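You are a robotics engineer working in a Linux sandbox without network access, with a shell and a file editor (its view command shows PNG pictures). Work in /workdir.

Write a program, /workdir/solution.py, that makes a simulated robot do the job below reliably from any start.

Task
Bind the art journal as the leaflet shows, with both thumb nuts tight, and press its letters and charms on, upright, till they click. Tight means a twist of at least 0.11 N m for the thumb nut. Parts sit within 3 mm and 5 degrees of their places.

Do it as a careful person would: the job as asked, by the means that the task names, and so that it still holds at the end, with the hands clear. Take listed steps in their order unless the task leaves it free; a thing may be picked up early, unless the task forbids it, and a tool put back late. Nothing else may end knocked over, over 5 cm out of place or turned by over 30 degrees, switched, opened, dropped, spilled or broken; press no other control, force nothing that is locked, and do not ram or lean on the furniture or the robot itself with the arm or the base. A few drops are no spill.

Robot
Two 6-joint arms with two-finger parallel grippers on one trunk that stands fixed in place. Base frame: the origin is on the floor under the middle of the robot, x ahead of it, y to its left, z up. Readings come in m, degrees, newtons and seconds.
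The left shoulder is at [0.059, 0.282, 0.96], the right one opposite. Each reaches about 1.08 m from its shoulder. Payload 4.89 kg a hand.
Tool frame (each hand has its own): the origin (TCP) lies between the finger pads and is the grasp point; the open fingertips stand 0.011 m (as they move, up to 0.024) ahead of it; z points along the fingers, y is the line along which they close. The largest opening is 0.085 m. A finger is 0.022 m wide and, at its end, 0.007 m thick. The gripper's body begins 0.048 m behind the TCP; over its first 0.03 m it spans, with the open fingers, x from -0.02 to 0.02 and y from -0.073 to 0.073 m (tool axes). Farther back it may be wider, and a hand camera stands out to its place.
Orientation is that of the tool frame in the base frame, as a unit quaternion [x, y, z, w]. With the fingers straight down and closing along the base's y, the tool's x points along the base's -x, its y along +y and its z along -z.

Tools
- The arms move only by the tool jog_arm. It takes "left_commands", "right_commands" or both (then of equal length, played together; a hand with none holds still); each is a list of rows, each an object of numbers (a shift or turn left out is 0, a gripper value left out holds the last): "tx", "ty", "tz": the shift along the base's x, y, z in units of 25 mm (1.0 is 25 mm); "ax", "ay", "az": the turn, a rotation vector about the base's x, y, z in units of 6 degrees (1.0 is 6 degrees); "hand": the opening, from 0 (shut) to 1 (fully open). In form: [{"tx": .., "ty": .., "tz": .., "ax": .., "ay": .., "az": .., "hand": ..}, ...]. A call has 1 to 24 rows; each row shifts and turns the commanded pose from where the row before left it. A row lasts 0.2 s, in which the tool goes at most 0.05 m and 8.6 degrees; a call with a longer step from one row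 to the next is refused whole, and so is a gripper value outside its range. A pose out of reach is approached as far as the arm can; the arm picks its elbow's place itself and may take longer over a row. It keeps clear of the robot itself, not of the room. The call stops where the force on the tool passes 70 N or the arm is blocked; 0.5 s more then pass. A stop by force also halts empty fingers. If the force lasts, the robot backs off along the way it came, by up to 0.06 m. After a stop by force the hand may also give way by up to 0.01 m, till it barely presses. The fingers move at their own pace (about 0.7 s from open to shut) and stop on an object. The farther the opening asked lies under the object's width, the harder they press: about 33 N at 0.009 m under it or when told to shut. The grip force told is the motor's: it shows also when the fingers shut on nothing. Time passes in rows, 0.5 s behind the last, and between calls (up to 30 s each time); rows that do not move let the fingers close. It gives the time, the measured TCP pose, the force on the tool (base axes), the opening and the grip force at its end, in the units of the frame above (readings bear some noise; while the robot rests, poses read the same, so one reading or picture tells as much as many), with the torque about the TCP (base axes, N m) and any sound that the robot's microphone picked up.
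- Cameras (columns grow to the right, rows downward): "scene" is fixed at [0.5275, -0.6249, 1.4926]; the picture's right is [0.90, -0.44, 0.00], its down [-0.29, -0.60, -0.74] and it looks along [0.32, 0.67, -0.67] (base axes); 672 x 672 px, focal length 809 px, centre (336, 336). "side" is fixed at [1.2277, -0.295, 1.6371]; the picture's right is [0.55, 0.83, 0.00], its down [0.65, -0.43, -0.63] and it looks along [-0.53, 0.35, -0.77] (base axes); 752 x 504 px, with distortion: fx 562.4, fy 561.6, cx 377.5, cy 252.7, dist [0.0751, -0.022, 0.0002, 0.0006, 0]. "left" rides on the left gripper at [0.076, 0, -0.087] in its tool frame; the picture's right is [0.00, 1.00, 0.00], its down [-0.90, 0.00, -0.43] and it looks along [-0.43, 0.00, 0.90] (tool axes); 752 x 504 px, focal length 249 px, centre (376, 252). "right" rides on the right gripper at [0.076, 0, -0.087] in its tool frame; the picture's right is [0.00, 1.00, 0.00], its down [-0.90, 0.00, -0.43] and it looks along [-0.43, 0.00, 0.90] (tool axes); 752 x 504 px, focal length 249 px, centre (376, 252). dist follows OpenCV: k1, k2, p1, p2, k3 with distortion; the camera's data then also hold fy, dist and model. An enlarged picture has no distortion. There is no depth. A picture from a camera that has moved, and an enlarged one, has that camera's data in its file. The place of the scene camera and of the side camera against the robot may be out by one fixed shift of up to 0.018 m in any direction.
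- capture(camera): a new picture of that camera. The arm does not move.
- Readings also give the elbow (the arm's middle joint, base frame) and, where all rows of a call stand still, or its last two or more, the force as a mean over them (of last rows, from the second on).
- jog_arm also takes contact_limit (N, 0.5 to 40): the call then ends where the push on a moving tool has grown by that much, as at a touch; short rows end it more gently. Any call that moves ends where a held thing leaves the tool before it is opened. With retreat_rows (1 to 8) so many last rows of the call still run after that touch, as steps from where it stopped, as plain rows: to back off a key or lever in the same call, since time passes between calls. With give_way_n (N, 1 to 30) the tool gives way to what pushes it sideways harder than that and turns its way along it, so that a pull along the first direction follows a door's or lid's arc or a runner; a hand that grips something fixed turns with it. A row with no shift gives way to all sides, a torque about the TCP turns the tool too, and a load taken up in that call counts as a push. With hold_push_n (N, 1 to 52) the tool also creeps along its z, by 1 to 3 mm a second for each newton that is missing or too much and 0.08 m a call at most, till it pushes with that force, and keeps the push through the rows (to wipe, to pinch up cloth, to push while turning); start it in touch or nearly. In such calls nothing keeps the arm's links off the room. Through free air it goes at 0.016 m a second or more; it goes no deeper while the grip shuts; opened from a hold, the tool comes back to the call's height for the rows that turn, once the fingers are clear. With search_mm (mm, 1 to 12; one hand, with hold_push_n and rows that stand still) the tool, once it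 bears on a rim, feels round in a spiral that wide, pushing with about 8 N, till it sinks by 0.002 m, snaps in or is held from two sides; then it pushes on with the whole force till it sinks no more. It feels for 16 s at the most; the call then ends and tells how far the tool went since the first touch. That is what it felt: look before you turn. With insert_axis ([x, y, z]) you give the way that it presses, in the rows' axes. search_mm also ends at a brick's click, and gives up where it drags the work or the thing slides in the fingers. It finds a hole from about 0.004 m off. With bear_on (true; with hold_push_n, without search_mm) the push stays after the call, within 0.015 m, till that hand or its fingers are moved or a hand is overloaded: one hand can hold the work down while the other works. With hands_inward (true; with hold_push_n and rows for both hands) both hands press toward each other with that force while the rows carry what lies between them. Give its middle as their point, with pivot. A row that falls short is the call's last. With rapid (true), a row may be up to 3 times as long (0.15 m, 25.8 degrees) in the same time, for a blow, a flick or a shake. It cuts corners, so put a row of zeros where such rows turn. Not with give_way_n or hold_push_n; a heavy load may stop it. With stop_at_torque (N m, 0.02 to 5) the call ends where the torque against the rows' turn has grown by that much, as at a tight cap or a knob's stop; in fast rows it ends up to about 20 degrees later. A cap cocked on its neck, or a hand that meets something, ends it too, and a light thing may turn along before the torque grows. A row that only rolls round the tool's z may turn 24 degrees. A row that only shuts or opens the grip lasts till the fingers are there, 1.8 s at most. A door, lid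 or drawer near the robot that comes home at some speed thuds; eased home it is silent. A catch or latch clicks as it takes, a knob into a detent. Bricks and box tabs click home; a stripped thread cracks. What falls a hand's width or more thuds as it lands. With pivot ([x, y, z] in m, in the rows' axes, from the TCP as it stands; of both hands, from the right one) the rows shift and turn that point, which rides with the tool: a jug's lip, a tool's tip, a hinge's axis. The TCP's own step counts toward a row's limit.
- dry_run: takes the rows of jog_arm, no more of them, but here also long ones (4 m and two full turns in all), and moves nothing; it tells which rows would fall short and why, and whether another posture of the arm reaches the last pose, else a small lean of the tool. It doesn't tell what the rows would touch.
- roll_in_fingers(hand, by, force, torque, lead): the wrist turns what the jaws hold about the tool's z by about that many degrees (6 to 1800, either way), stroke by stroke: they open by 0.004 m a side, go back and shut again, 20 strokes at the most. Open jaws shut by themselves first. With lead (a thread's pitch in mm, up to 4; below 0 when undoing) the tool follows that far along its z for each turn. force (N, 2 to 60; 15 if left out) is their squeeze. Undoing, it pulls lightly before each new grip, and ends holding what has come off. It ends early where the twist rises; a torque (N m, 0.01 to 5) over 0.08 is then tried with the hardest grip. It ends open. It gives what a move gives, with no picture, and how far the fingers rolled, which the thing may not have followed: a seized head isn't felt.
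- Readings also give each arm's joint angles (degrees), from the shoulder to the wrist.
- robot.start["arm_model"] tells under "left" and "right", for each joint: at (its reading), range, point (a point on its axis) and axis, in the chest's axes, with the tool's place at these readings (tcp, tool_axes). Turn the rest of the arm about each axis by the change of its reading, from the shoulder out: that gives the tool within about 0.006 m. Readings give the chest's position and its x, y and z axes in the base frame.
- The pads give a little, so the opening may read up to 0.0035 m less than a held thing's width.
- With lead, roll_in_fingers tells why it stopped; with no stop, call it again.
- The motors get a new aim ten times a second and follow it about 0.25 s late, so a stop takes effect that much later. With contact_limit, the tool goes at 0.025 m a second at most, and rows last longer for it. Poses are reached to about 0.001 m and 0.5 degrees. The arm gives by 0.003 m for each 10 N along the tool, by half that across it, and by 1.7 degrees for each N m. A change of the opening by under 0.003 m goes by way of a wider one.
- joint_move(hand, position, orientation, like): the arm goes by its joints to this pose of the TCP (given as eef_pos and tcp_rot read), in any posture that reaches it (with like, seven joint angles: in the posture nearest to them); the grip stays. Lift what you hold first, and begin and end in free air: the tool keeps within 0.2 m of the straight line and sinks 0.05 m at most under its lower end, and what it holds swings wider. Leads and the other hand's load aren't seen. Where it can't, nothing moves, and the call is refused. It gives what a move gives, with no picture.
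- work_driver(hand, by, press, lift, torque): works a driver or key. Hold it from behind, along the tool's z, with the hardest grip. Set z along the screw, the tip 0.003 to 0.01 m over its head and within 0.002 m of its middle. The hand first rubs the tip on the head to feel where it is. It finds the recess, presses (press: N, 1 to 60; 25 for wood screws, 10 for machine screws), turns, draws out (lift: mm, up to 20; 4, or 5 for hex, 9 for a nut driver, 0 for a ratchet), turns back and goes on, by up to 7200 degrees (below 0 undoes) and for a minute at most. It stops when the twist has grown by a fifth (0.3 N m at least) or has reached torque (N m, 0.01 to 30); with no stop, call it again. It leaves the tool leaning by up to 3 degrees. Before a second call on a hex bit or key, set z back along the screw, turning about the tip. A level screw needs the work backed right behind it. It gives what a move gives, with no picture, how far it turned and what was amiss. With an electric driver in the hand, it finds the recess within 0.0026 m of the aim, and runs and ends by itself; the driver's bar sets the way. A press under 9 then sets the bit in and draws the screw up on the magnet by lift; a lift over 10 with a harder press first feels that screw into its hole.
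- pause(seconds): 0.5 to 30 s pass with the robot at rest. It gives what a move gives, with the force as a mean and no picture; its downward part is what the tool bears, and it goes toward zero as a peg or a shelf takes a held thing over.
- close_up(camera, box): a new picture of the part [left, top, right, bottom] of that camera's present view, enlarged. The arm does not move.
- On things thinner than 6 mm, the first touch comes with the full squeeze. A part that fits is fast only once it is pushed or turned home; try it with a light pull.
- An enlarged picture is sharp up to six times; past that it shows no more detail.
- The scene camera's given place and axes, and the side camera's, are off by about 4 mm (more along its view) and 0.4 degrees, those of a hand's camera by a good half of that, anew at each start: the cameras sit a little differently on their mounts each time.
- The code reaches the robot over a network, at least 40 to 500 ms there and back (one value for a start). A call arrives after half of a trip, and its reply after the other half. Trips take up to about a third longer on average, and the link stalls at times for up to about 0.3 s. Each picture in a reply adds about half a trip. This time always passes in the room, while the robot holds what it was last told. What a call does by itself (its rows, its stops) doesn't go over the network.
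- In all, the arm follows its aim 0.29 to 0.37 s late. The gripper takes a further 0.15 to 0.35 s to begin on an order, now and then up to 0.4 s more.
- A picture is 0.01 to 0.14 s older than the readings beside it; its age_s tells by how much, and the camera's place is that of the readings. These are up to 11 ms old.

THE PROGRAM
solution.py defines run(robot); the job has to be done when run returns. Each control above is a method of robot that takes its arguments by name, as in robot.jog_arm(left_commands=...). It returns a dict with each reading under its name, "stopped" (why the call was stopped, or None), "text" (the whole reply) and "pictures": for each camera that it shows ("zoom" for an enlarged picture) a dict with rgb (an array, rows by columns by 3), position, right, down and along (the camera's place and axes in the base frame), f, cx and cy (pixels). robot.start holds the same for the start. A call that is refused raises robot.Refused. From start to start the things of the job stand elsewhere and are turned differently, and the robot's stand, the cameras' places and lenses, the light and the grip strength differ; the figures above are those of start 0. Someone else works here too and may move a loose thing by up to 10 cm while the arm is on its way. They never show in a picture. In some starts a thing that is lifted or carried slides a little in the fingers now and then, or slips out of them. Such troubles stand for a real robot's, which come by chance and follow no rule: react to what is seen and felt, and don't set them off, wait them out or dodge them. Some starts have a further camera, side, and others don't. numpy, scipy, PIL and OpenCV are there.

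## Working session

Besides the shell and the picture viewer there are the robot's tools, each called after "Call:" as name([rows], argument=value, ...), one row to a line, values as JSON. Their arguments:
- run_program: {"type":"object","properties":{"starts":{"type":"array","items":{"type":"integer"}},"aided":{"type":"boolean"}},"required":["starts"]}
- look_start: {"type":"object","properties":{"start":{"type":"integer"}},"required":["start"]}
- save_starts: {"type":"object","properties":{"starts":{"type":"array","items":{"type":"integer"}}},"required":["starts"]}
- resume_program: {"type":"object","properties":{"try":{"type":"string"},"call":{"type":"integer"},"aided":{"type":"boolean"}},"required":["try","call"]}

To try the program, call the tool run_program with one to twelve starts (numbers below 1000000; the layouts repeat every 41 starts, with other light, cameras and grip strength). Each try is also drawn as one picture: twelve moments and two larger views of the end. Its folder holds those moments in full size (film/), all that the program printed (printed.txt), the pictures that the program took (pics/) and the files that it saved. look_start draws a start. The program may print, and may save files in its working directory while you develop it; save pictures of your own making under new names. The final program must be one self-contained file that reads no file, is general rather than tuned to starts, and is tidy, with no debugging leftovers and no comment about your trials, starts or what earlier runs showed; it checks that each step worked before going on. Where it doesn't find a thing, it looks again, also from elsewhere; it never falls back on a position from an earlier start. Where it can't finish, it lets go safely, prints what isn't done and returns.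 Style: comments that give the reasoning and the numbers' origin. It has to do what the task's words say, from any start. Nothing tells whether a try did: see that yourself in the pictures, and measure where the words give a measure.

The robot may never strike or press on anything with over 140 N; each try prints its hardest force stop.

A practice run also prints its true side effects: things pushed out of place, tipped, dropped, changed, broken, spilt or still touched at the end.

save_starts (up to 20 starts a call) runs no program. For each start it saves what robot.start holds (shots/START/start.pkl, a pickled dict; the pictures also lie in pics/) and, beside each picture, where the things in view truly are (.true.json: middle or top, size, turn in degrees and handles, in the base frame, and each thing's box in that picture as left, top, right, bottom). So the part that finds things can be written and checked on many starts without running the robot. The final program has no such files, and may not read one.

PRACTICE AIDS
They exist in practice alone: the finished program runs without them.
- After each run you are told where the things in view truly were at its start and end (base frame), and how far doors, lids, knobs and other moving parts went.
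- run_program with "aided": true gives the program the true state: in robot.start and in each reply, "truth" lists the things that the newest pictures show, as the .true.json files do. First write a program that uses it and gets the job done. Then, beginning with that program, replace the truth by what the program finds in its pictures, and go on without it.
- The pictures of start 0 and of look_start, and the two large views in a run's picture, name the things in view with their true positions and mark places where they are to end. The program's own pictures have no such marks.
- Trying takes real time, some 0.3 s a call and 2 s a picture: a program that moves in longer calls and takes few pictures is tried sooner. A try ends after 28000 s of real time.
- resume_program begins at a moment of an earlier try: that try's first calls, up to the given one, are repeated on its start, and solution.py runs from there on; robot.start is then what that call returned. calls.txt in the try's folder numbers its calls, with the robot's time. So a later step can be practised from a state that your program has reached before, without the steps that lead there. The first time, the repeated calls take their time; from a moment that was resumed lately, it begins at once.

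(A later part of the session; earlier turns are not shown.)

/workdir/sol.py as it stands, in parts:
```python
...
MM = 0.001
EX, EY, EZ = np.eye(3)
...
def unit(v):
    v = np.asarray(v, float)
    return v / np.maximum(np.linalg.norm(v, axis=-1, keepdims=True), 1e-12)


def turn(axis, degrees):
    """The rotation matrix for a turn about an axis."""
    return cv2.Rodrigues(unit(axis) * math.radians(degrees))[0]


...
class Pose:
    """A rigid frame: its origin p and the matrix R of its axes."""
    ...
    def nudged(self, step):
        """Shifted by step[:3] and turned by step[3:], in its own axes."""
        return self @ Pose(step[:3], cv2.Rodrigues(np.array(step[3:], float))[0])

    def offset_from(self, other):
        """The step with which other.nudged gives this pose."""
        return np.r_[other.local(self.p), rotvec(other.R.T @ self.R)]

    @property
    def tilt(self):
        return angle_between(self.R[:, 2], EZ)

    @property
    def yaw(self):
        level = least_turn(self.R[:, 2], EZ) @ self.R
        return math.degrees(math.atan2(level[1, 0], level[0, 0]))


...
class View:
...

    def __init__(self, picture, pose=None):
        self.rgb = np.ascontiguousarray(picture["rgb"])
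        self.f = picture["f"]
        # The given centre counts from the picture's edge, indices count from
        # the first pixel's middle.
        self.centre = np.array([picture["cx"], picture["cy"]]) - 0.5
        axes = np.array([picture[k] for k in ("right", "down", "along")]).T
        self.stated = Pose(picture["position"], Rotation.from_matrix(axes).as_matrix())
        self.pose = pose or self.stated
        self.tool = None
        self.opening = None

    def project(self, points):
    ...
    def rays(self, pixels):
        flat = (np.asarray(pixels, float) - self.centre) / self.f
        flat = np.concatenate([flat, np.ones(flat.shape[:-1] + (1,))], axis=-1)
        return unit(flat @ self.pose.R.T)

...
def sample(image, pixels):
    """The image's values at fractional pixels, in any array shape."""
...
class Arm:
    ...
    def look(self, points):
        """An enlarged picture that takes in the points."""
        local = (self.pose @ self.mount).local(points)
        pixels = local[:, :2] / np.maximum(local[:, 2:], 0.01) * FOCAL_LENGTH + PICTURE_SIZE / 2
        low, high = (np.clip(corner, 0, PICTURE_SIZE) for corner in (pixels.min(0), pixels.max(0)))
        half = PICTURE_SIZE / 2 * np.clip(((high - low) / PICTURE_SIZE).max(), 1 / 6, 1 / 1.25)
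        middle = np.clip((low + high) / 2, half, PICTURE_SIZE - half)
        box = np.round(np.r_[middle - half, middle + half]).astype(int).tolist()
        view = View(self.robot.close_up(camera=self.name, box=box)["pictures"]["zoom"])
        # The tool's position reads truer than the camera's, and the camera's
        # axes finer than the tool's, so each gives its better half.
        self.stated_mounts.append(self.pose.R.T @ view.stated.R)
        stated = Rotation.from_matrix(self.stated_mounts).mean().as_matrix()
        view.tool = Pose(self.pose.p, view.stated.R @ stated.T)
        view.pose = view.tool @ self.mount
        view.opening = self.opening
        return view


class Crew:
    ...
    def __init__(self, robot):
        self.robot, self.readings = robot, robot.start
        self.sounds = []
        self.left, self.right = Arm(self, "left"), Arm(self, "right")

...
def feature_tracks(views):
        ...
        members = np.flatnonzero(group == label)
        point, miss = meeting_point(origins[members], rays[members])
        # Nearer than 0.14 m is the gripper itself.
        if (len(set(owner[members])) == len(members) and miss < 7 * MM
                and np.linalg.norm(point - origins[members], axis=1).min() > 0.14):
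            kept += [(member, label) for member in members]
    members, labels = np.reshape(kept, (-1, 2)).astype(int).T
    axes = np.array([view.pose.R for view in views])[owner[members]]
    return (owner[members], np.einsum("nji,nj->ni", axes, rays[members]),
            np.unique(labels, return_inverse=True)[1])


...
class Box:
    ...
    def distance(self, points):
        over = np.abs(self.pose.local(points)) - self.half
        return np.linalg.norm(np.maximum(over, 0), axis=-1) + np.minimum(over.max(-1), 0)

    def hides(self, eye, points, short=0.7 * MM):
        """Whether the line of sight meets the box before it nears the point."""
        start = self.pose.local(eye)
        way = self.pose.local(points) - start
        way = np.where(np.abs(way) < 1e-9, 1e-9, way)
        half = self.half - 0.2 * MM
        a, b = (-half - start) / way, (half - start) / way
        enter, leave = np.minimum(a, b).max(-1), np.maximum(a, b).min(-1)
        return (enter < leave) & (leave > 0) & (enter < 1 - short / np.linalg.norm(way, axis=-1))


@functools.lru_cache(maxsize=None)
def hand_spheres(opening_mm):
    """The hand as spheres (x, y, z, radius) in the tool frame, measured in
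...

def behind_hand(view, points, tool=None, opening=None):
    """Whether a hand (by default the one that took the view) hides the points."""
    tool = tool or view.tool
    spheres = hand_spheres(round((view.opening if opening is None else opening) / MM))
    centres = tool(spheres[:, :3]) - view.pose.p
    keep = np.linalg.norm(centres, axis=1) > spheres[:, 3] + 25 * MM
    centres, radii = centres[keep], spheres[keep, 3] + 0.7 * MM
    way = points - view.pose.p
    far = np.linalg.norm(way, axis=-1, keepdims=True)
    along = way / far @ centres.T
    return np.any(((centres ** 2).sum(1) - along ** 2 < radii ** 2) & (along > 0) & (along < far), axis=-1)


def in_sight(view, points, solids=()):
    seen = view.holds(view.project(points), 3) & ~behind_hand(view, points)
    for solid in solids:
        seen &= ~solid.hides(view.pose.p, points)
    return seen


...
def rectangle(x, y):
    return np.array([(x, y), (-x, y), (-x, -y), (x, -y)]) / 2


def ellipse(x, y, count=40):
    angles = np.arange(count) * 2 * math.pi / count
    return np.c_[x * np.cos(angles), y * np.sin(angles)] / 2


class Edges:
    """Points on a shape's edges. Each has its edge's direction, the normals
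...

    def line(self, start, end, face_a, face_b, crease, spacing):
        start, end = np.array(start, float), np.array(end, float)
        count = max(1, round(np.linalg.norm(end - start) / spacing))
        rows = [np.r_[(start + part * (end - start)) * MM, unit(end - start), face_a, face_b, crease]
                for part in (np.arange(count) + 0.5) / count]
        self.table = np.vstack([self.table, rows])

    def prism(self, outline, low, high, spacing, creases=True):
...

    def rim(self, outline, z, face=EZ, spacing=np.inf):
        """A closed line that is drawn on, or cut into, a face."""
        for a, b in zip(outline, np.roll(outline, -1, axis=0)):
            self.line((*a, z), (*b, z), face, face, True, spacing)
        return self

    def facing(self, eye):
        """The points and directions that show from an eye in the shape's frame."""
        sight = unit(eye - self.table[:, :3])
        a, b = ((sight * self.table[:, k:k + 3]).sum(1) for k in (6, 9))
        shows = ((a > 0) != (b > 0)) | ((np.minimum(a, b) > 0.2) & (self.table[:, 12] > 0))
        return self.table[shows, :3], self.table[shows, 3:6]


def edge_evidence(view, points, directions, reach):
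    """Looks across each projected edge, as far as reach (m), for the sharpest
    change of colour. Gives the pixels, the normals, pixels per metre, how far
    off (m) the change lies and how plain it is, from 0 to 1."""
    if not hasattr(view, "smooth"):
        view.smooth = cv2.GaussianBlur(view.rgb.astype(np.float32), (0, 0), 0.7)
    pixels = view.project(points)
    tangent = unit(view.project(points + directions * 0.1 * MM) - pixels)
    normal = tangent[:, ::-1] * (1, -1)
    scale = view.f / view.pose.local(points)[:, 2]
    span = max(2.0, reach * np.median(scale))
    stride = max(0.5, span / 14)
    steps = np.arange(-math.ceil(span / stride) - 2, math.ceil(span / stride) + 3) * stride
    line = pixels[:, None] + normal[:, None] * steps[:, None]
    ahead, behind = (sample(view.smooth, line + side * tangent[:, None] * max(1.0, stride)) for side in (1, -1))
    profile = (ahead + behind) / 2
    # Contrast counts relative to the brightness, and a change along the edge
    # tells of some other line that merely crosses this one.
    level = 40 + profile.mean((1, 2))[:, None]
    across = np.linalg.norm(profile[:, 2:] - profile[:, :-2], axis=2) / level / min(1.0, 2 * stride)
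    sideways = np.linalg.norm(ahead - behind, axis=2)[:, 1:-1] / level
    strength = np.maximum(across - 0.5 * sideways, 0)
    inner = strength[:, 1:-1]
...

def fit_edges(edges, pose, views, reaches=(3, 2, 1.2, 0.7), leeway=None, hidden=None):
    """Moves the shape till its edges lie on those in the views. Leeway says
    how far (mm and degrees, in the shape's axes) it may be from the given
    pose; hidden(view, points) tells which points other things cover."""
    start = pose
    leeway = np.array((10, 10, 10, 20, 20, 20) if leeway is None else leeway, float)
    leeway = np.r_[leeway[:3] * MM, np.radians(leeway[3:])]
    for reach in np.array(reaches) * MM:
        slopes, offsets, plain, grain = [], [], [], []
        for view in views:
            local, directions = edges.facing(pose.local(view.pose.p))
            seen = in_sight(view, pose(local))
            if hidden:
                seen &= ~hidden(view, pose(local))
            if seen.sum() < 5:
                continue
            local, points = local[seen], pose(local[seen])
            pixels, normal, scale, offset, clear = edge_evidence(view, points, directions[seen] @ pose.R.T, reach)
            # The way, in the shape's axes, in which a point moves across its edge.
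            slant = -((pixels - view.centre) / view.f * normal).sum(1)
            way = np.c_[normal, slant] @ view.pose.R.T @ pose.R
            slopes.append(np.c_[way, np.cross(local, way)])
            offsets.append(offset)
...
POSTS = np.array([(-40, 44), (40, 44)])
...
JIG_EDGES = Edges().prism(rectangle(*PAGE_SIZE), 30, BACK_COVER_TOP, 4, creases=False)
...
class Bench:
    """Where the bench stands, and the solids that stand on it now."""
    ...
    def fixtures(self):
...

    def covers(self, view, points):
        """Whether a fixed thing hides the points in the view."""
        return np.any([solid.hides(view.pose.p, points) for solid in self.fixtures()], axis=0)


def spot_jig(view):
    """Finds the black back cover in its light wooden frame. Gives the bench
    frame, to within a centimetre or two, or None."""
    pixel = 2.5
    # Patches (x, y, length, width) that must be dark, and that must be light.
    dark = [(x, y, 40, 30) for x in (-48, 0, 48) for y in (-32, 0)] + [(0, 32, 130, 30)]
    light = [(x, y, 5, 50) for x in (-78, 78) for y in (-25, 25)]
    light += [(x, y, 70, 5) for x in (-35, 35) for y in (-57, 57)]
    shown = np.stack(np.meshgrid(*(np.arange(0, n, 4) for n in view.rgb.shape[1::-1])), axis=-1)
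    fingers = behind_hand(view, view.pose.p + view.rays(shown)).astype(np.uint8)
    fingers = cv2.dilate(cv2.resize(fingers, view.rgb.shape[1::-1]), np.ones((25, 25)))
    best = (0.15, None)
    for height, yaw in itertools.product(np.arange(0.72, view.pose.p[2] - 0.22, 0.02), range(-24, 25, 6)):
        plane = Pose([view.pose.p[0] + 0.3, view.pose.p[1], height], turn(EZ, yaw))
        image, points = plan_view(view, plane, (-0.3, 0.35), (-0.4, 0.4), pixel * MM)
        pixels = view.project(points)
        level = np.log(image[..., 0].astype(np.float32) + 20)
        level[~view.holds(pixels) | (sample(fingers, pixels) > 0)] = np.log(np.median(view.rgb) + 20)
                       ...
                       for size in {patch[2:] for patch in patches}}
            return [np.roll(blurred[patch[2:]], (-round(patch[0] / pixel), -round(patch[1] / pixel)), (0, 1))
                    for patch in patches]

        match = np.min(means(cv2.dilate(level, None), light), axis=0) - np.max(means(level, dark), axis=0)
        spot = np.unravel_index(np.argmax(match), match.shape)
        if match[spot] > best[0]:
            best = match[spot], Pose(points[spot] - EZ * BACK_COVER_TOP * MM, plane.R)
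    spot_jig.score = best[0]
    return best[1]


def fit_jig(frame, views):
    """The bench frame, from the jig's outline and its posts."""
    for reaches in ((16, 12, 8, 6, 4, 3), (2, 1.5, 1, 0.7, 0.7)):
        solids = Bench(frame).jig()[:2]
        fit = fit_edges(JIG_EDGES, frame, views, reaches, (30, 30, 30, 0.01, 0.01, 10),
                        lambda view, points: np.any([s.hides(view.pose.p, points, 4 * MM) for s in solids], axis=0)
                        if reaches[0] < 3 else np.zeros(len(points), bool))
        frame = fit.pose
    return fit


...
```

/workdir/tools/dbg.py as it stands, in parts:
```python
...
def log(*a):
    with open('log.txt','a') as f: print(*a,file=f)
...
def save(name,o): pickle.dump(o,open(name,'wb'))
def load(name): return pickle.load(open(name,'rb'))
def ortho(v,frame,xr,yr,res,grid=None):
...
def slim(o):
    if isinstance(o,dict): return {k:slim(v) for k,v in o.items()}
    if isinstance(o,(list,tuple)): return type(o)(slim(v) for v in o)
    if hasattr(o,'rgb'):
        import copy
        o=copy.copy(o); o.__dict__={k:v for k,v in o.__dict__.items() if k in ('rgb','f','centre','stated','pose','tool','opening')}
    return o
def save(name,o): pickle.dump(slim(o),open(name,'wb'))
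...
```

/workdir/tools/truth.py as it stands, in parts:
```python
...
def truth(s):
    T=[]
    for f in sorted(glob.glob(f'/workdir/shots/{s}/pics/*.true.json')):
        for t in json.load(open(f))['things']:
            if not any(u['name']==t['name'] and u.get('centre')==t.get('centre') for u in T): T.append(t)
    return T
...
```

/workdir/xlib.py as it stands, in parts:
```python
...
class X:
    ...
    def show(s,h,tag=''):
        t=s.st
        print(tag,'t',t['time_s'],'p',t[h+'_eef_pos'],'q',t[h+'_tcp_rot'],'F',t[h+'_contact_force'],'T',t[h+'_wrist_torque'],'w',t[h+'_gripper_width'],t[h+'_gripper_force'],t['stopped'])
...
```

View /workdir/view/a.png

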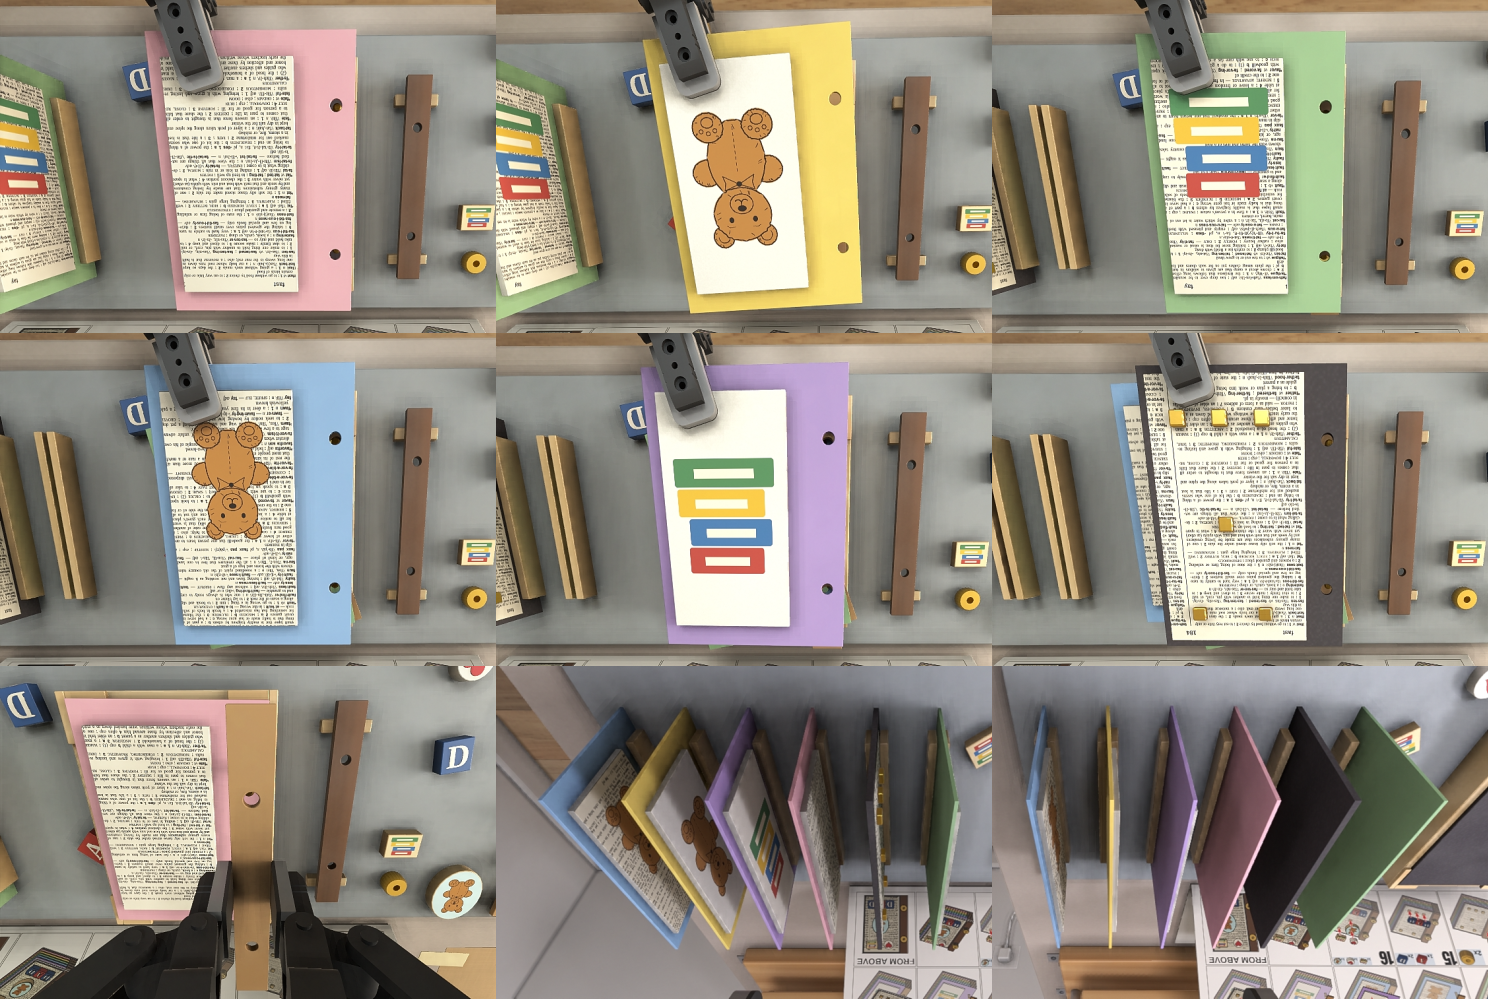

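```bash
cd /workdir; python3 - <<'E'
import re
p='src/35_shapes.py'; s=open(p).read()
old=s[s.index('    def hides(self, eye'):s.index('@functools.lru_cache(maxsize=None)\ndef hand_spheres')]
new='''    def met_at(self, eye, ways):
        """How far along each way from the eye the box is met, as a multiple
        of that way; infinite where it is missed."""
        start, ways = self.pose.local(eye), ways @ self.pose.R
        ways = np.where(np.abs(ways) < 1e-9, 1e-9, ways)
        half = self.half - 0.2 * MM
        a, b = (-half - start) / ways, (half - start) / ways
        enter, leave = np.minimum(a, b).max(-1), np.maximum(a, b).min(-1)
        return np.where((enter < leave) & (leave > 0), enter, np.inf)

    def hides(self, eye, points, short=0.7 * MM):
        """Whether the line of sight meets the box before it nears the point."""
        return self.met_at(eye, points - eye) < 1 - short / np.linalg.norm(points - eye, axis=-1)


'''
s=s.replace(old,new)
old=s[s.index('def behind_hand'):s.index('def in_sight')]
new='''def hands_met_at(view, ways):
    """As Box.met_at, for the hands that stood in the view."""
    nearest = np.full(np.shape(ways)[:-1], np.inf)
    lengths = np.linalg.norm(ways, axis=-1)
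    for tool, opening in view.hands:
        spheres = hand_spheres(round(opening / MM))
        centres, radii = tool(spheres[:, :3]) - view.pose.p, spheres[:, 3] + 0.7 * MM
        keep = np.linalg.norm(centres, axis=1) > radii + 25 * MM      # not the camera itself
        along = (ways / lengths[..., None]).astype(np.float32) @ centres[keep].T.astype(np.float32)
        inside = (radii ** 2 - (centres ** 2).sum(1))[keep].astype(np.float32) + along ** 2
        met = np.where((inside > 0) & (along > 0), along - np.sqrt(np.abs(inside)), np.inf)
        nearest = np.minimum(nearest, met.min(-1) / lengths)
    return nearest


'''
s=s.replace(old,new)
s=s.replace("& ~behind_hand(view, points)\n","& (hands_met_at(view, points - view.pose.p) > 1)\n")
s=s.replace('''    if not hasattr(view, "smooth"):
        view.smooth = cv2.GaussianBlur(view.rgb.astype(np.float32), (0, 0), 0.7)
''','')
s=s.replace("ahead, behind = (sample(view.smooth, line + side * tangent[:, None] * max(1.0, stride)) for side in (1, -1))",
"ahead, behind = (sample(view.smooth, line + side * tangent[:, None] * max(1.0, stride)).astype(np.float32)\n                     for side in (1, -1))")
s=s.replace("leeway=None, hidden=None):","leeway=None, solids=()):").replace("pose; hidden(view, points) tells which points other things cover.","pose; the solids may hide some of it.")
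s=s.replace('''            seen = in_sight(view, pose(local))
            if hidden:
                seen &= ~hidden(view, pose(local))
''','''            seen = in_sight(view, pose(local), solids)
''')
open(p,'w').write(s)
p='src/10_core.py'; s=open(p).read()
s=s.replace('''        self.tool = None
        self.opening = None
''','''        self.smooth = cv2.GaussianBlur(self.rgb, (0, 0), 0.7)
        # The pose of the tool that bore the camera, and each hand that may
        # show in the picture, as its pose and its opening.
        self.tool, self.hands = None, []
''').replace("def __init__(self, picture, pose=None):","def __init__(self, picture):").replace("self.pose = pose or self.stated","self.pose = self.stated")
open(p,'w').write(s)
p='src/20_arm.py'; s=open(p).read()
s=s.replace("        view.opening = self.opening\n","        view.hands = [(arm.pose, arm.opening) for arm in (self, self.other)]\n")
s=s.replace('''    @property
    def pose(self):''','''    @property
    def other(self):
        return self.crew.right if self is self.crew.left else self.crew.left

    @property
    def pose(self):''')
s=s.replace("        self.sounds = []\n","")
open(p,'w').write(s)
p='src/40_bench.py'; s=open(p).read()
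s=s.replace("    spot_jig.score = best[0]\n","")
s=s.replace("behind_hand(view, view.pose.p + view.rays(shown)).astype(np.uint8)","np.isfinite(hands_met_at(view, view.rays(shown))).astype(np.uint8)")
s=s[:s.index('def fit_jig')]+'''def fit_jig(frame, views):
    """The bench frame, from the jig's outline and its posts."""
    leeway = (30, 30, 30, 0.01, 0.01, 10)
    frame = fit_edges(JIG_EDGES, frame, views, (16, 12, 8, 6, 4, 3), leeway).pose
    # The block hides its own far edges; it is taken smaller to spare the near ones.
    core = Bench(frame).box((-77, 77), (-56, 56), (0, 27), "jig")
    return fit_edges(JIG_EDGES, frame, views, (2, 1.5, 1, 0.7, 0.7), leeway, [core])
'''
old=s[s.index('\n    def covers('):s.index('\n\ndef spot_jig')]
s=s.replace(old,'')
open(p,'w').write(s)
p='tools/dbg.py'; s=open(p).read()
s=s.replace("'tool','opening')}","'tool','opening','hands')}")
s=s.replace("def load(name): return pickle.load(open(name,'rb'))","""def load(name): return fatten(pickle.load(open(name,'rb')))
def fatten(o):
    if isinstance(o,dict): [fatten(v) for v in o.values()]
    elif isinstance(o,(list,tuple)): [fatten(v) for v in o]
    elif hasattr(o,'rgb'):
        o.smooth=cv2.GaussianBlur(o.rgb,(0,0),.7)
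        if not hasattr(o,'hands'): o.hands=[(o.tool,o.opening)]
    return o""")
open(p,'w').write(s)
E
mv src/60_pages.py exp/old_pages.py
cat > src/45_kinds.py <<'E'
# ======================================================================
# What the parts look like
# ======================================================================
# Sizes and prints (mm) are traced from calibrated pictures. Colours are as
# they show once a picture is balanced so that the mat has its own colour.

MAT, TABLE = (140, 145, 147), (185, 176, 170)
WHITE, CREAM, SKY = (235, 235, 228), (235, 225, 190), (215, 230, 235)
TAN, OCHRE, WALNUT, BRASS = (205, 155, 105), (150, 112, 68), (105, 75, 62), (160, 118, 40)
BLUE, RED, ROSE, GREEN, YELLOW = (62, 92, 150), (160, 60, 58), (205, 72, 80), (80, 150, 90), (230, 190, 75)


def disc(x, y, length, width=None):
    return ellipse(length, width or length, 16) + (x, y)


def within(outline, point):
    return cv2.pointPolygonTest(np.float32(outline), tuple(map(float, point)), False) > 0


class Kind:
    """A sort of part: a flat prism with a print on its face. Its frame lies
    in its middle, with z out of the face and x to the head of the print. A
    part without a print is the same either way up and either way round."""

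    def __init__(self, name, outline, height, body, face=None, prints=(), holes=(), count=1):
        self.name, self.count, self.outline = name, count, outline
        self.size = np.r_[np.ptp(outline, axis=0), height] * MM
        self.round = len(outline) > 4 and abs(self.size[0] - self.size[1]) < MM
        self.plain = not prints
        spacing = 1.5 if self.size[0] < 0.06 else 3
        self.edges = Edges().prism(outline, -height / 2, height / 2, spacing, creases=height > 5)
        for shape, side in itertools.product(holes, (1, -1)):
            self.edges.rim(shape, side * height / 2, side * EZ)
        for shape, _ in prints:
            self.edges.rim(shape, height / 2, EZ, spacing, [other for other, _ in prints if other is not shape])
        # Probes: points on the surface, with their normals, the area that
        # each stands for and the colour that belongs there.
        probes, area = [], cv2.contourArea(np.float32(outline))
        for side, number in ((1, 60 if prints else 30), (-1, 30)):
            pitch = math.sqrt(area / number)
            grid = (np.linspace(-0.5, 0.5, 2 * max(2, round(n / pitch)) + 1)[1::2] * n for n in self.size[:2] / MM)
            points = [point for point in itertools.product(*grid) if within(outline, point)]
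            for point in points:
                inks = [ink for shape, ink in prints if within(shape, point)]
                colour = body if side < 0 else inks[-1] if inks else face or body
                if colour and not any(within(shape, point) for shape in holes):
                    probes.append(((*point, side * height / 2), side * EZ, area / len(points), colour))
        ring = np.vstack([outline, outline[:1]])
        along = np.r_[0, np.cumsum(np.linalg.norm(np.diff(ring, axis=0), axis=1))]
        for at in (np.arange(20) + 0.5) * along[-1] / 20:
            a, b = ring[np.searchsorted(along, at) - 1:][:2]
            point = [np.interp(at, along, ring[:, k]) for k in (0, 1)]
            probes.append(((*point, 0), (*unit(b - a)[::-1] * (1, -1), 0), along[-1] / 20 * height, body))
        points, self.normals, self.areas, colours = zip(*probes)
        self.probes, self.normals, self.areas = np.array(points) * MM, np.array(self.normals), np.array(self.areas)
        self.palette = sorted(set(colours))
        self.inks = np.array([self.palette.index(colour) for colour in colours])

    def turnings(self):
        """Orientations to begin a search from: on each face, at many yaws."""
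        faces = [np.eye(3), turn(EX, 90)]
        if not self.plain:
            faces += [turn(EX, -90), turn(EY, 90), turn(EY, -90), turn(EX, 180)]
        step = 15 if self.size[0] < 0.06 else 6
        return np.array([turn(EZ, yaw) @ face for face in faces for yaw in range(0, 180 if self.plain else 360, step)])


def bands(*rows):
    return [(rectangle(3.5, left - right) + (x, (left + right) / 2), colour) for x, left, right, colour in rows]


def heart_print():
    t = np.linspace(0, 2 * math.pi, 28, endpoint=False)
    up = 13 * np.cos(t) - 5 * np.cos(2 * t) - 2 * np.cos(3 * t) - np.cos(4 * t)
    return np.c_[up + 2.7, 16 * np.sin(t) ** 3] * 0.475


D_PRINT = [(np.array([(6.9, 6.5), (5.8, 5), (-5.6, 5), (-7, 6.6), (-7.1, -0.9), (-6.2, -3.7), (-4.6, -5.3), (-2.2, -6.2),
                      (0, -6.4), (3, -6.1), (5, -4.9), (6.2, -3.4), (6.9, -1)]), WHITE),
           (np.array([(5.8, 2), (5.7, 0), (5.1, -1.5), (3.5, -2.6), (0, -3.2), (-2.9, -3), (-4.6, -2.4), (-5.8, -0.9),
                      (-5.9, 2)]), BLUE)]
A_PRINT = [(np.array([(7.2, 1.5), (-5.4, 5.8), (-7, 6.7), (-7, 3.1), (-5.5, 4.4), (-2.4, 3.3), (-2.4, -1), (-5.6, -1.9),
                      (-7, -0.9), (-7, -6.3), (-5.2, -5.2), (7.2, -1.3)]), WHITE),
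           (np.array([(4.2, 1.1), (-0.8, -0.5), (-0.8, 2.8)]), RED)]
BEAR_PRINT = [(disc(*blob), TAN) for blob in [(8.8, 0, 14, 15.5), (-5.5, 0, 19, 15)] + [
    (x, side * y, size) for x, y, size in ((14.5, 6, 5.4), (-2.4, 8.3, 6.5), (-13.3, 6.2, 7.6)) for side in (1, -1)]]
POST_HOLES = [disc(x, 0, 6.5) for x, _ in POSTS]

STRIP = Kind("spacer strip", rectangle(150, 18), 4, TAN, holes=POST_HOLES, count=5)
BAR = Kind("spine bar", rectangle(150, 18), 7, WALNUT, holes=POST_HOLES)
NUT = Kind("thumb nut", ellipse(17, 17, 32), 12, BRASS, holes=[disc(0, 0, 5.6)], count=2)
LETTER_D = Kind("letter D", rectangle(22, 20), 10, BLUE, prints=D_PRINT, count=2)
LETTER_A = Kind("letter A", rectangle(22, 20), 10, RED, prints=A_PRINT)
BOOKS = Kind("books charm", rectangle(20, 26), 10, OCHRE, CREAM,
             bands((5.6, 7, -8.3, ROSE), (1.85, 8.7, -8, BLUE), (-2.05, 7.3, -10, YELLOW), (-5.85, 9.4, -10.4, GREEN)))
HEART = Kind("heart charm", ellipse(22, 22, 32), 10, WHITE, prints=[(heart_print(), ROSE)])
BEAR = Kind("bear charm", ellipse(50, 40, 48), 10, OCHRE, SKY, BEAR_PRINT)
E
python3 - <<'E'
p='/workdir/src/35_shapes.py'; s=open(p).read()
old=s[s.index('    def rim('):s.index('    def facing(')]
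new='''    def rim(self, outline, z, face=EZ, spacing=np.inf):
        """A closed line that is drawn on, or cut into, a face."""
        for a, b in zip(outline, np.roll(outline, -1, axis=0)):
            self.line((*a, z), (*b, z), face, face, True, spacing)
        return self

'''
p='/workdir/src/45_kinds.py'; s=open(p).read()
old='''        for shape, _ in prints:
            self.edges.rim(shape, height / 2, EZ, spacing, [other for other, _ in prints if other is not shape])
'''
new='''        for shape, ink in prints:
            lines = Edges().rim(shape, height / 2, EZ, spacing).table
            # Shapes of one colour that overlap have no line between them.
            kin = [other for other, same in prints if same == ink and other is not shape]
            self.edges.add([line for line in lines if not any(within(other, line[:2] / MM) for other in kin)])
'''
open(p,'w').write(s.replace(old,new))
p='/workdir/src/35_shapes.py'; s=open(p).read()
s=s.replace('''        rows = [np.r_[(start + part * (end - start)) * MM, unit(end - start), face_a, face_b, crease]
                for part in (np.arange(count) + 0.5) / count]
        self.table = np.vstack([self.table, rows])
''','''        self.add([np.r_[(start + part * (end - start)) * MM, unit(end - start), face_a, face_b, crease]
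                  for part in (np.arange(count) + 0.5) / count])
''').replace('''    def line(self, start''','''    def add(self, rows):
        self.table = np.vstack([self.table, np.reshape(rows, (-1, 13))])

    def line(self, start''')
open(p,'w').write(s)
E
cat > src/48_finder.py <<'E'
# ======================================================================
# Finding parts in pictures
# ======================================================================

SHADES = 48     # steps to which each colour channel is rounded


def shade_index(rgb):
    """One number for each colour; the steps are finer in the dark."""
    steps = np.minimum(np.sqrt(rgb / 300) * SHADES, SHADES - 1).astype(np.int32)
    return (steps[..., 0] * SHADES + steps[..., 1]) * SHADES + steps[..., 2]


@functools.lru_cache(maxsize=None)
def likeness(colour):
    """For each shade index: how well (0 to 1) it could be this colour, lit
    more or less strongly."""
    def hue_and_level(rgb):
        red, green, blue = np.log(np.asarray(rgb, np.float32) + 12).T
        return np.array([red - green, blue - green, green]).T

    levels = ((np.arange(SHADES) + 0.5) / SHADES) ** 2 * 300
    own = hue_and_level(colour)
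    off = hue_and_level(np.stack(np.meshgrid(levels, levels, levels, indexing="ij"), -1).reshape(-1, 3)) - own
    hue = ((off[:, :2] / (0.07 + 0.2 * np.linalg.norm(own[:2]))) ** 2).sum(1)
    return np.exp(-0.5 * (hue + (off[:, 2] / np.where(off[:, 2] > 0, 0.35, 0.5)) ** 2))


@functools.lru_cache(maxsize=None)
def ink_scores(kind):
    """For each of the kind's colours and each shade: how much it speaks for
    the part, rather than for the bare mat or table."""
    ground = np.maximum(likeness(MAT), likeness(TABLE))
    return np.array([likeness(colour) - 0.4 * ground - 0.2 for colour in kind.palette], np.float32)


class Scan:
    """A view made ready for judging many poses at once: its colours, its
    edges, and how far off the things that are known stand at each pixel."""
    COARSE = 4      # pixels to a cell of the depth map

    def __init__(self, view, solids):
        self.view = view
        cells = np.stack(np.meshgrid(*(np.arange(n // self.COARSE) for n in view.rgb.shape[1::-1])), -1)
        pixels = (cells + 0.5) * self.COARSE - 0.5
        self.ways = np.dstack([(pixels - view.centre) / view.f, np.ones(pixels.shape[:2])]) @ view.pose.R.T
        depths = np.array([solid.met_at(view.pose.p, self.ways) for solid in solids] + [hands_met_at(view, self.ways)])
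        self.depth = depths.min(0)
        nearest = np.array([solid.name for solid in solids] + ["hand"])[depths.argmin(0)]
        nearest[np.isinf(self.depth)] = ""
        # Each picture has its own exposure and tint.
        ground, colour = ("mat", MAT) if (nearest == "mat").mean() > 0.2 * (nearest == "table").mean() else ("table", TABLE)
        samples = sample(view.smooth, pixels[nearest == ground])
        gain = np.float32(colour / np.maximum(np.median(samples, axis=0), 1) if len(samples) > 50 else 1)
        self.shades = shade_index(view.smooth * gain)
        # Thin edges, with their direction as a doubled angle, blurred by 1 mm.
        blur = max(1.0, MM * view.f / np.median(self.depth[np.isfinite(self.depth) & (nearest != "hand")]))
        image = cv2.GaussianBlur(np.log(view.rgb * gain + 30), (0, 0), max(0.7, 0.25 * blur))
        dx, dy = (cv2.Sobel(image, cv2.CV_32F, *order) * max(0.7, 0.25 * blur) for order in ((1, 0), (0, 1)))
        doubled = np.dstack([(dy * dy - dx * dx).sum(2), -2 * (dx * dy).sum(2)])
        strength = np.sqrt(np.linalg.norm(doubled, axis=2))
        thin = cv2.Canny(np.int16(dx * 300), np.int16(dy * 300), 25, 50, L2gradient=True) > 0
        self.edges = cv2.GaussianBlur(unit(doubled).astype(np.float32) * (thin * np.minimum(strength / 0.4, 1))[..., None],
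                                      (0, 0), blur) * np.float32(2.5 * blur)

    def cover(self, solid):
        """Takes in a thing that has been found, so that it isn't found twice."""
        self.depth = np.minimum(self.depth, solid.met_at(self.view.pose.p, self.ways) - 5 * MM)

    def locate(self, local):
        """Pixels of points (..., 3, n) in camera axes, and whether they show."""
        depth = np.maximum(local[..., 2, :], MM)
        u, v = (local[..., k, :] / depth * self.view.f + np.float32(self.view.centre[k] + 0.5) for k in (0, 1))
        rows, columns = self.shades.shape
        shows = (u >= 0) & (u < columns) & (v >= 0) & (v < rows)
        u, v = np.clip(u, 0, columns - 1).astype(np.int32), np.clip(v, 0, rows - 1).astype(np.int32)
        return v, u, shows & (depth < self.depth[v // self.COARSE, u // self.COARSE] + 2.5 * MM)

    def judge(self, kind, places, axes, stride=1):
        """For each pose: how well the colours fit, how well the edges do,
        both summed over the share of the part that shows, and that share."""
        camera = self.view.pose
        turned = (camera.R.T @ axes).astype(np.float32)
        shifted = camera.local(places).astype(np.float32)[:, :, None]
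        sight = unit(np.einsum("nji,nj->ni", axes, camera.p - places)).astype(np.float32)

        def in_camera(vectors):
            return (turned.reshape(-1, 3) @ vectors.T.astype(np.float32)).reshape(len(places), 3, -1)

        v, u, shows = self.locate(in_camera(kind.probes[::stride]) + shifted)
        weight = np.maximum(sight @ (kind.normals * kind.areas[:, None])[::stride].T.astype(np.float32), 0)
        weight *= shows / weight.sum(1, keepdims=True)
        colours = (weight * ink_scores(kind)[kind.inks[::stride], self.shades[v, u]]).sum(1)

        table = kind.edges.table[::max(1, stride * len(kind.edges.table) // 130) | 1].astype(np.float32)
        local, way = in_camera(table[:, :3]) + shifted, in_camera(table[:, 3:6])
        v, u, shows = self.locate(local)
        a, b = sight @ table[:, 6:9].T, sight @ table[:, 9:12].T
        facing = ((a > 0) != (b > 0)) | ((np.minimum(a, b) > 0.2) & (table[:, 12] > 0))
        x, y = (way[:, k] - local[:, k] / local[:, 2] * way[:, 2] for k in (0, 1))
        found = self.edges[v, u]
        agree = (found[..., 0] * (x * x - y * y) + found[..., 1] * 2 * x * y) / (x * x + y * y + 1e-3)
        edges = (np.clip(agree, 0, 1) * (facing & shows)).sum(1) / facing.sum(1)
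        return np.array([colours, edges, weight.sum(1)])


def merit(kind, scans, places, axes, stride=1):
    """How well each pose explains the scans, from 0 to about 1."""
    sums = np.hstack([sum(scan.judge(kind, places[k:k + 2000], axes[k:k + 2000], stride) for scan in scans)
                      for k in range(0, len(places), 2000)])
    # What shows but little cannot be sure.
    return (0.6 * sums[0] + 0.6 * sums[1]) / np.maximum(sums[2] + 0.15, 1.2)


def climb(kind, scans, places, axes, leeway=np.ones(6)):
    """Improves each pose by ever smaller random steps; gives them best first.
    Leeway scales the steps, in the part's axes."""
    random = np.random.default_rng(0)
    arms = np.sqrt((kind.size ** 2).sum() - kind.size ** 2) / 3
    scores = merit(kind, scans, places, axes)
    for size in np.geomspace(4 * MM, 0.4 * MM, 14):
        steps = random.normal(size=(len(places), 24, 6)) * size * leeway / np.r_[1, 1, 1, arms]
        steps *= random.random(steps.shape) < 0.5
        new_places = places[:, None] + steps[..., :3] @ axes.transpose(0, 2, 1)
        new_axes = axes[:, None] @ Rotation.from_rotvec(steps[..., 3:].reshape(-1, 3)).as_matrix().reshape(-1, 24, 3, 3)
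        new = merit(kind, scans, new_places.reshape(-1, 3), new_axes.reshape(-1, 3, 3)).reshape(-1, 24)
        better = np.flatnonzero(new.max(1) > scores)
        chosen = better, new.argmax(1)[better]
        places, axes, scores = places.copy(), axes.copy(), scores.copy()
        places[better], axes[better], scores[better] = new_places[chosen], new_axes[chosen], new[chosen]
        kept = np.argsort(-scores)[:max(4, round(0.88 * len(scores)))]
        places, axes, scores = places[kept], axes[kept], scores[kept]
    return [Pose(*pose) for pose in zip(places, axes)]


class Part:
    """A loose part, where it was last seen, and how sure that was."""

    def __init__(self, kind, pose, quality):
        if kind.plain and pose.R[2, 2] < 0:
            pose = pose @ Pose(R=turn(EX, 180))
        self.kind, self.pose, self.quality = kind, pose, quality

    def box(self):
        return Box(self.pose, self.kind.size, self.kind.name)


def measure(kind, pose, scans, solids, leeway=None):
    """The part with its pose refined on the edges."""
    fit = fit_edges(kind.edges, pose, [scan.view for scan in scans], (2, 1.3, 0.9, 0.7), leeway, solids)
    part = Part(kind, fit.pose, 0.5 * (fit.support + merit(kind, scans, fit.pose.p[None], fit.pose.R[None])[0]))
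    part.support = fit.support
    return part


def showing(scans, point, most=4):
    """The scans in which the point shows, the sharpest first."""
    seen = [scan for scan in scans if scan.locate(scan.view.pose.local(point)[:, None])[2][0]]
    return sorted(seen, key=lambda scan: np.linalg.norm(scan.view.pose.p - point))[:most]


def likely_places(kind, scans, spots):
    """The spots round which the pictures hold the kind's colours in about the
    right shares, the likeliest first."""
    facing = np.maximum(kind.normals @ unit([0.3, 0.3, 1]), 0) * kind.areas
    shares = np.bincount(kind.inks, facing, len(kind.palette)) / facing.sum()
    # Only colours that stand out from the ground say anything.
    telling = shares * np.maximum(ink_scores(kind).max(1) - 0.45, 0.01) ** 2
    total, seen = np.zeros(len(spots)), np.zeros(len(spots))
    for scan in scans:
        v, u, shows = scan.locate(scan.view.pose.local(spots).T)
        if not shows.any():
            continue
        width = 0.8 * kind.size[:2].min() * scan.view.f / np.median(scan.view.pose.local(spots[shows])[:, 2])
        size = (max(1, round(width / 2)),) * 2
        found = np.array([cv2.blur(np.maximum(scores, 0)[scan.shades[::2, ::2]], size)[v // 2, u // 2]
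                          for scores in ink_scores(kind)])
        total += shows * (telling @ np.minimum(found / (0.7 * shares[:, None] + 1e-6), 1)) / telling.sum()
        seen += shows
    likely = total / (seen + 0.3)
    order = np.argsort(-likely)
    return spots[order[likely[order] > 0.25]]


def search(kind, scans, spots, solids, wanted):
    """Finds up to so many parts of the kind at the spots."""
    turnings = kind.turnings()
    spots = likely_places(kind, scans, spots)[:wanted * (60 if kind.size[0] < 0.06 else 200)]
    if not len(spots):
        return []
    places, axes = np.repeat(spots, len(turnings), 0), np.tile(turnings, (len(spots), 1, 1))
    scores = np.zeros(len(places))
    for patch in np.unique(np.floor(spots[:, 1] / 0.06)):
        near = np.flatnonzero(np.floor(places[:, 1] / 0.06) == patch)
        middle = np.median(places[near], axis=0)
        near_scans = sorted(scans, key=lambda scan: np.linalg.norm(scan.view.pose.p - middle))[:4]
        scores[near] = merit(kind, near_scans, places[near], axes[near], stride=3)
    found, tries = [], []
    for _ in range(wanted + 3):
        best = np.argmax(scores)
        if scores[best] < 0.08 or len(found) == wanted:
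            break
        near = np.flatnonzero(np.linalg.norm(places - places[best], axis=1) < 12 * MM)
        near = near[np.argsort(-scores[near])]
        # One start for each orientation, at its best place.
        starts = near[np.sort(np.unique(near % len(turnings), return_index=True)[1])][:20]
        scores[near] = 0
        near_scans = showing(scans, places[best])
        if not near_scans:
            continue
        part = max((measure(kind, pose, near_scans, solids) for pose in climb(kind, near_scans, places[starts], axes[starts])[:3]),
                   key=lambda part: part.quality)
        tries.append(part)
        if part.quality > 0.4:
            found.append(part)
            for scan in scans:
                scan.cover(part.box())
            scores[part.box().distance(places) < 6 * MM] = 0
    search.tries += tries
    return found


search.tries = []
E
cat >> src/40_bench.py <<'E'
E
cat > tools/ev.py <<'E'
import sys,time; sys.path[:0]=['/workdir','/workdir/tools']
from sol import *; from dbg import *; from truth import *
import sol
def spots_of(b):
    g=np.stack(np.meshgrid(np.arange(-135,170,5),np.arange(-150,540,5),np.arange(-6,24,6),indexing='ij'),-1).reshape(-1,3)
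    P=b.frame(g*MM); d=np.min([s.distance(P) for s in b.ground()+b.fixtures()],0)
    return P[(d>1*MM)&(d<.022)]
KINDS=[LETTER_D,LETTER_A,HEART,BAR,STRIP,BEAR,BOOKS,NUT]
out={}
for s in map(int,sys.argv[1:]):
    V=load(f'/workdir/runs/{"014" if s<12 else "013"}_start{s}/V.pkl'); b=Bench(V['frame']); t0=time.time()
    solids=b.solids(); scans=[Scan(v,solids) for v in V['survey']]; sp=spots_of(b); T=truth(s); search.tries=[]
    o=f'{s} scan {time.time()-t0:.1f}'; parts=[]
    for k in KINDS:
        t0=time.time(); f=search(k,scans,sp,solids,k.count); parts+=f
        o+=f'\n  {k.name} {time.time()-t0:.1f}s'
        for p in search.tries:
            if p.kind is k:
                e=min([(np.linalg.norm(p.pose.p-t['centre'])*1000,t.get('tilt',0)) for t in T if t['name'][:6]==k.name[:6]] or [(0,0)])
                o+=f" [{'' if p in f else 'X '}q{p.quality:.2f} s{p.support:.2f} e{e[0]:.1f} t{p.pose.tilt:.0f}/{e[1]}]"
    print(o); out[s]=parts
save('/tmp/found.pkl',{s:[(p.kind.name,p.pose) for p in ps] for s,ps in out.items()})
E
python3 tools/build.py; python3 tools/ev.py 4 0 1
```

```text
4 scan 1.0
  letter D 0.5s [q0.47 s0.49 e3.8 t111/0] [q0.78 s0.91 e264.8 t2/0]
  letter A 0.2s [q0.75 s0.92 e1.4 t180/0]
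  heart charm 0.3s [q0.70 s0.84 e0.0 t2/0]
  spine bar 0.3s [q0.78 s0.91 e1.1 t1/0]
  spacer strip 1.3s [q0.72 s0.86 e1.1 t2/0] [q0.69 s0.82 e0.3 t2/0] [q0.45 s0.45 e445.4 t79/0] [q0.75 s0.90 e1.3 t0/0] [q0.67 s0.80 e1.5 t7/0]
  bear charm 0.4s [q0.73 s0.83 e0.0 t1/0]
  books charm 0.5s [X q0.30 s0.37 e0.0 t90/0] [X q0.22 s0.27 e0.0 t112/0]
  thumb nut 0.3s [q0.78 s0.82 e2.0 t42/39] [q0.73 s0.88 e1.2 t4/0]
0 scan 1.0
  letter D 0.6s [q0.75 s0.85 e149.0 t2/0] [q0.68 s0.79 e0.8 t178/0]
  letter A 0.2s [q0.63 s0.72 e0.8 t179/0]
  heart charm 0.2s [q0.61 s0.57 e0.0 t176/0]
  spine bar 0.4s [q0.81 s0.89 e0.4 t0/0]
  spacer strip 1.5s [q0.66 s0.73 e1.2 t15/0] [q0.66 s0.72 e2.4 t16/0] [q0.69 s0.77 e0.7 t3/0] [q0.63 s0.67 e1.0 t16/0] [q0.57 s0.69 e482.4 t62/0]
  bear charm 0.3s [q0.72 s0.81 e0.0 t1/0]
  books charm 0.2s [q0.53 s0.60 e0.0 t128/0]
  thumb nut 0.3s [q0.66 s0.74 e1.2 t3/0] [q0.69 s0.77 e0.7 t1/0]
1 scan 0.9
  letter D 0.6s [q0.65 s0.70 e0.8 t4/0] [q0.66 s0.70 e60.3 t4/0]
  letter A 0.3s [q0.64 s0.78 e0.8 t1/0]
  heart charm 0.2s [q0.71 s0.86 e0.0 t2/0]
  spine bar 0.3s [q0.78 s0.86 e1.3 t3/3]
  spacer strip 1.5s [q0.69 s0.72 e3.9 t15/0] [q0.73 s0.76 e0.7 t0/0] [q0.70 s0.76 e3.5 t15/0] [q0.69 s0.72 e1.3 t11/3] [q0.57 s0.55 e6.6 t42/3]
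  bear charm 0.2s [q0.60 s0.64 e0.0 t178/0]
  books charm 0.3s [q0.64 s0.76 e0.0 t1/0]
  thumb nut 0.3s [q0.71 s0.79 e2.0 t5/0] [X q0.38 s0.40 e5.2 t32/0]
```

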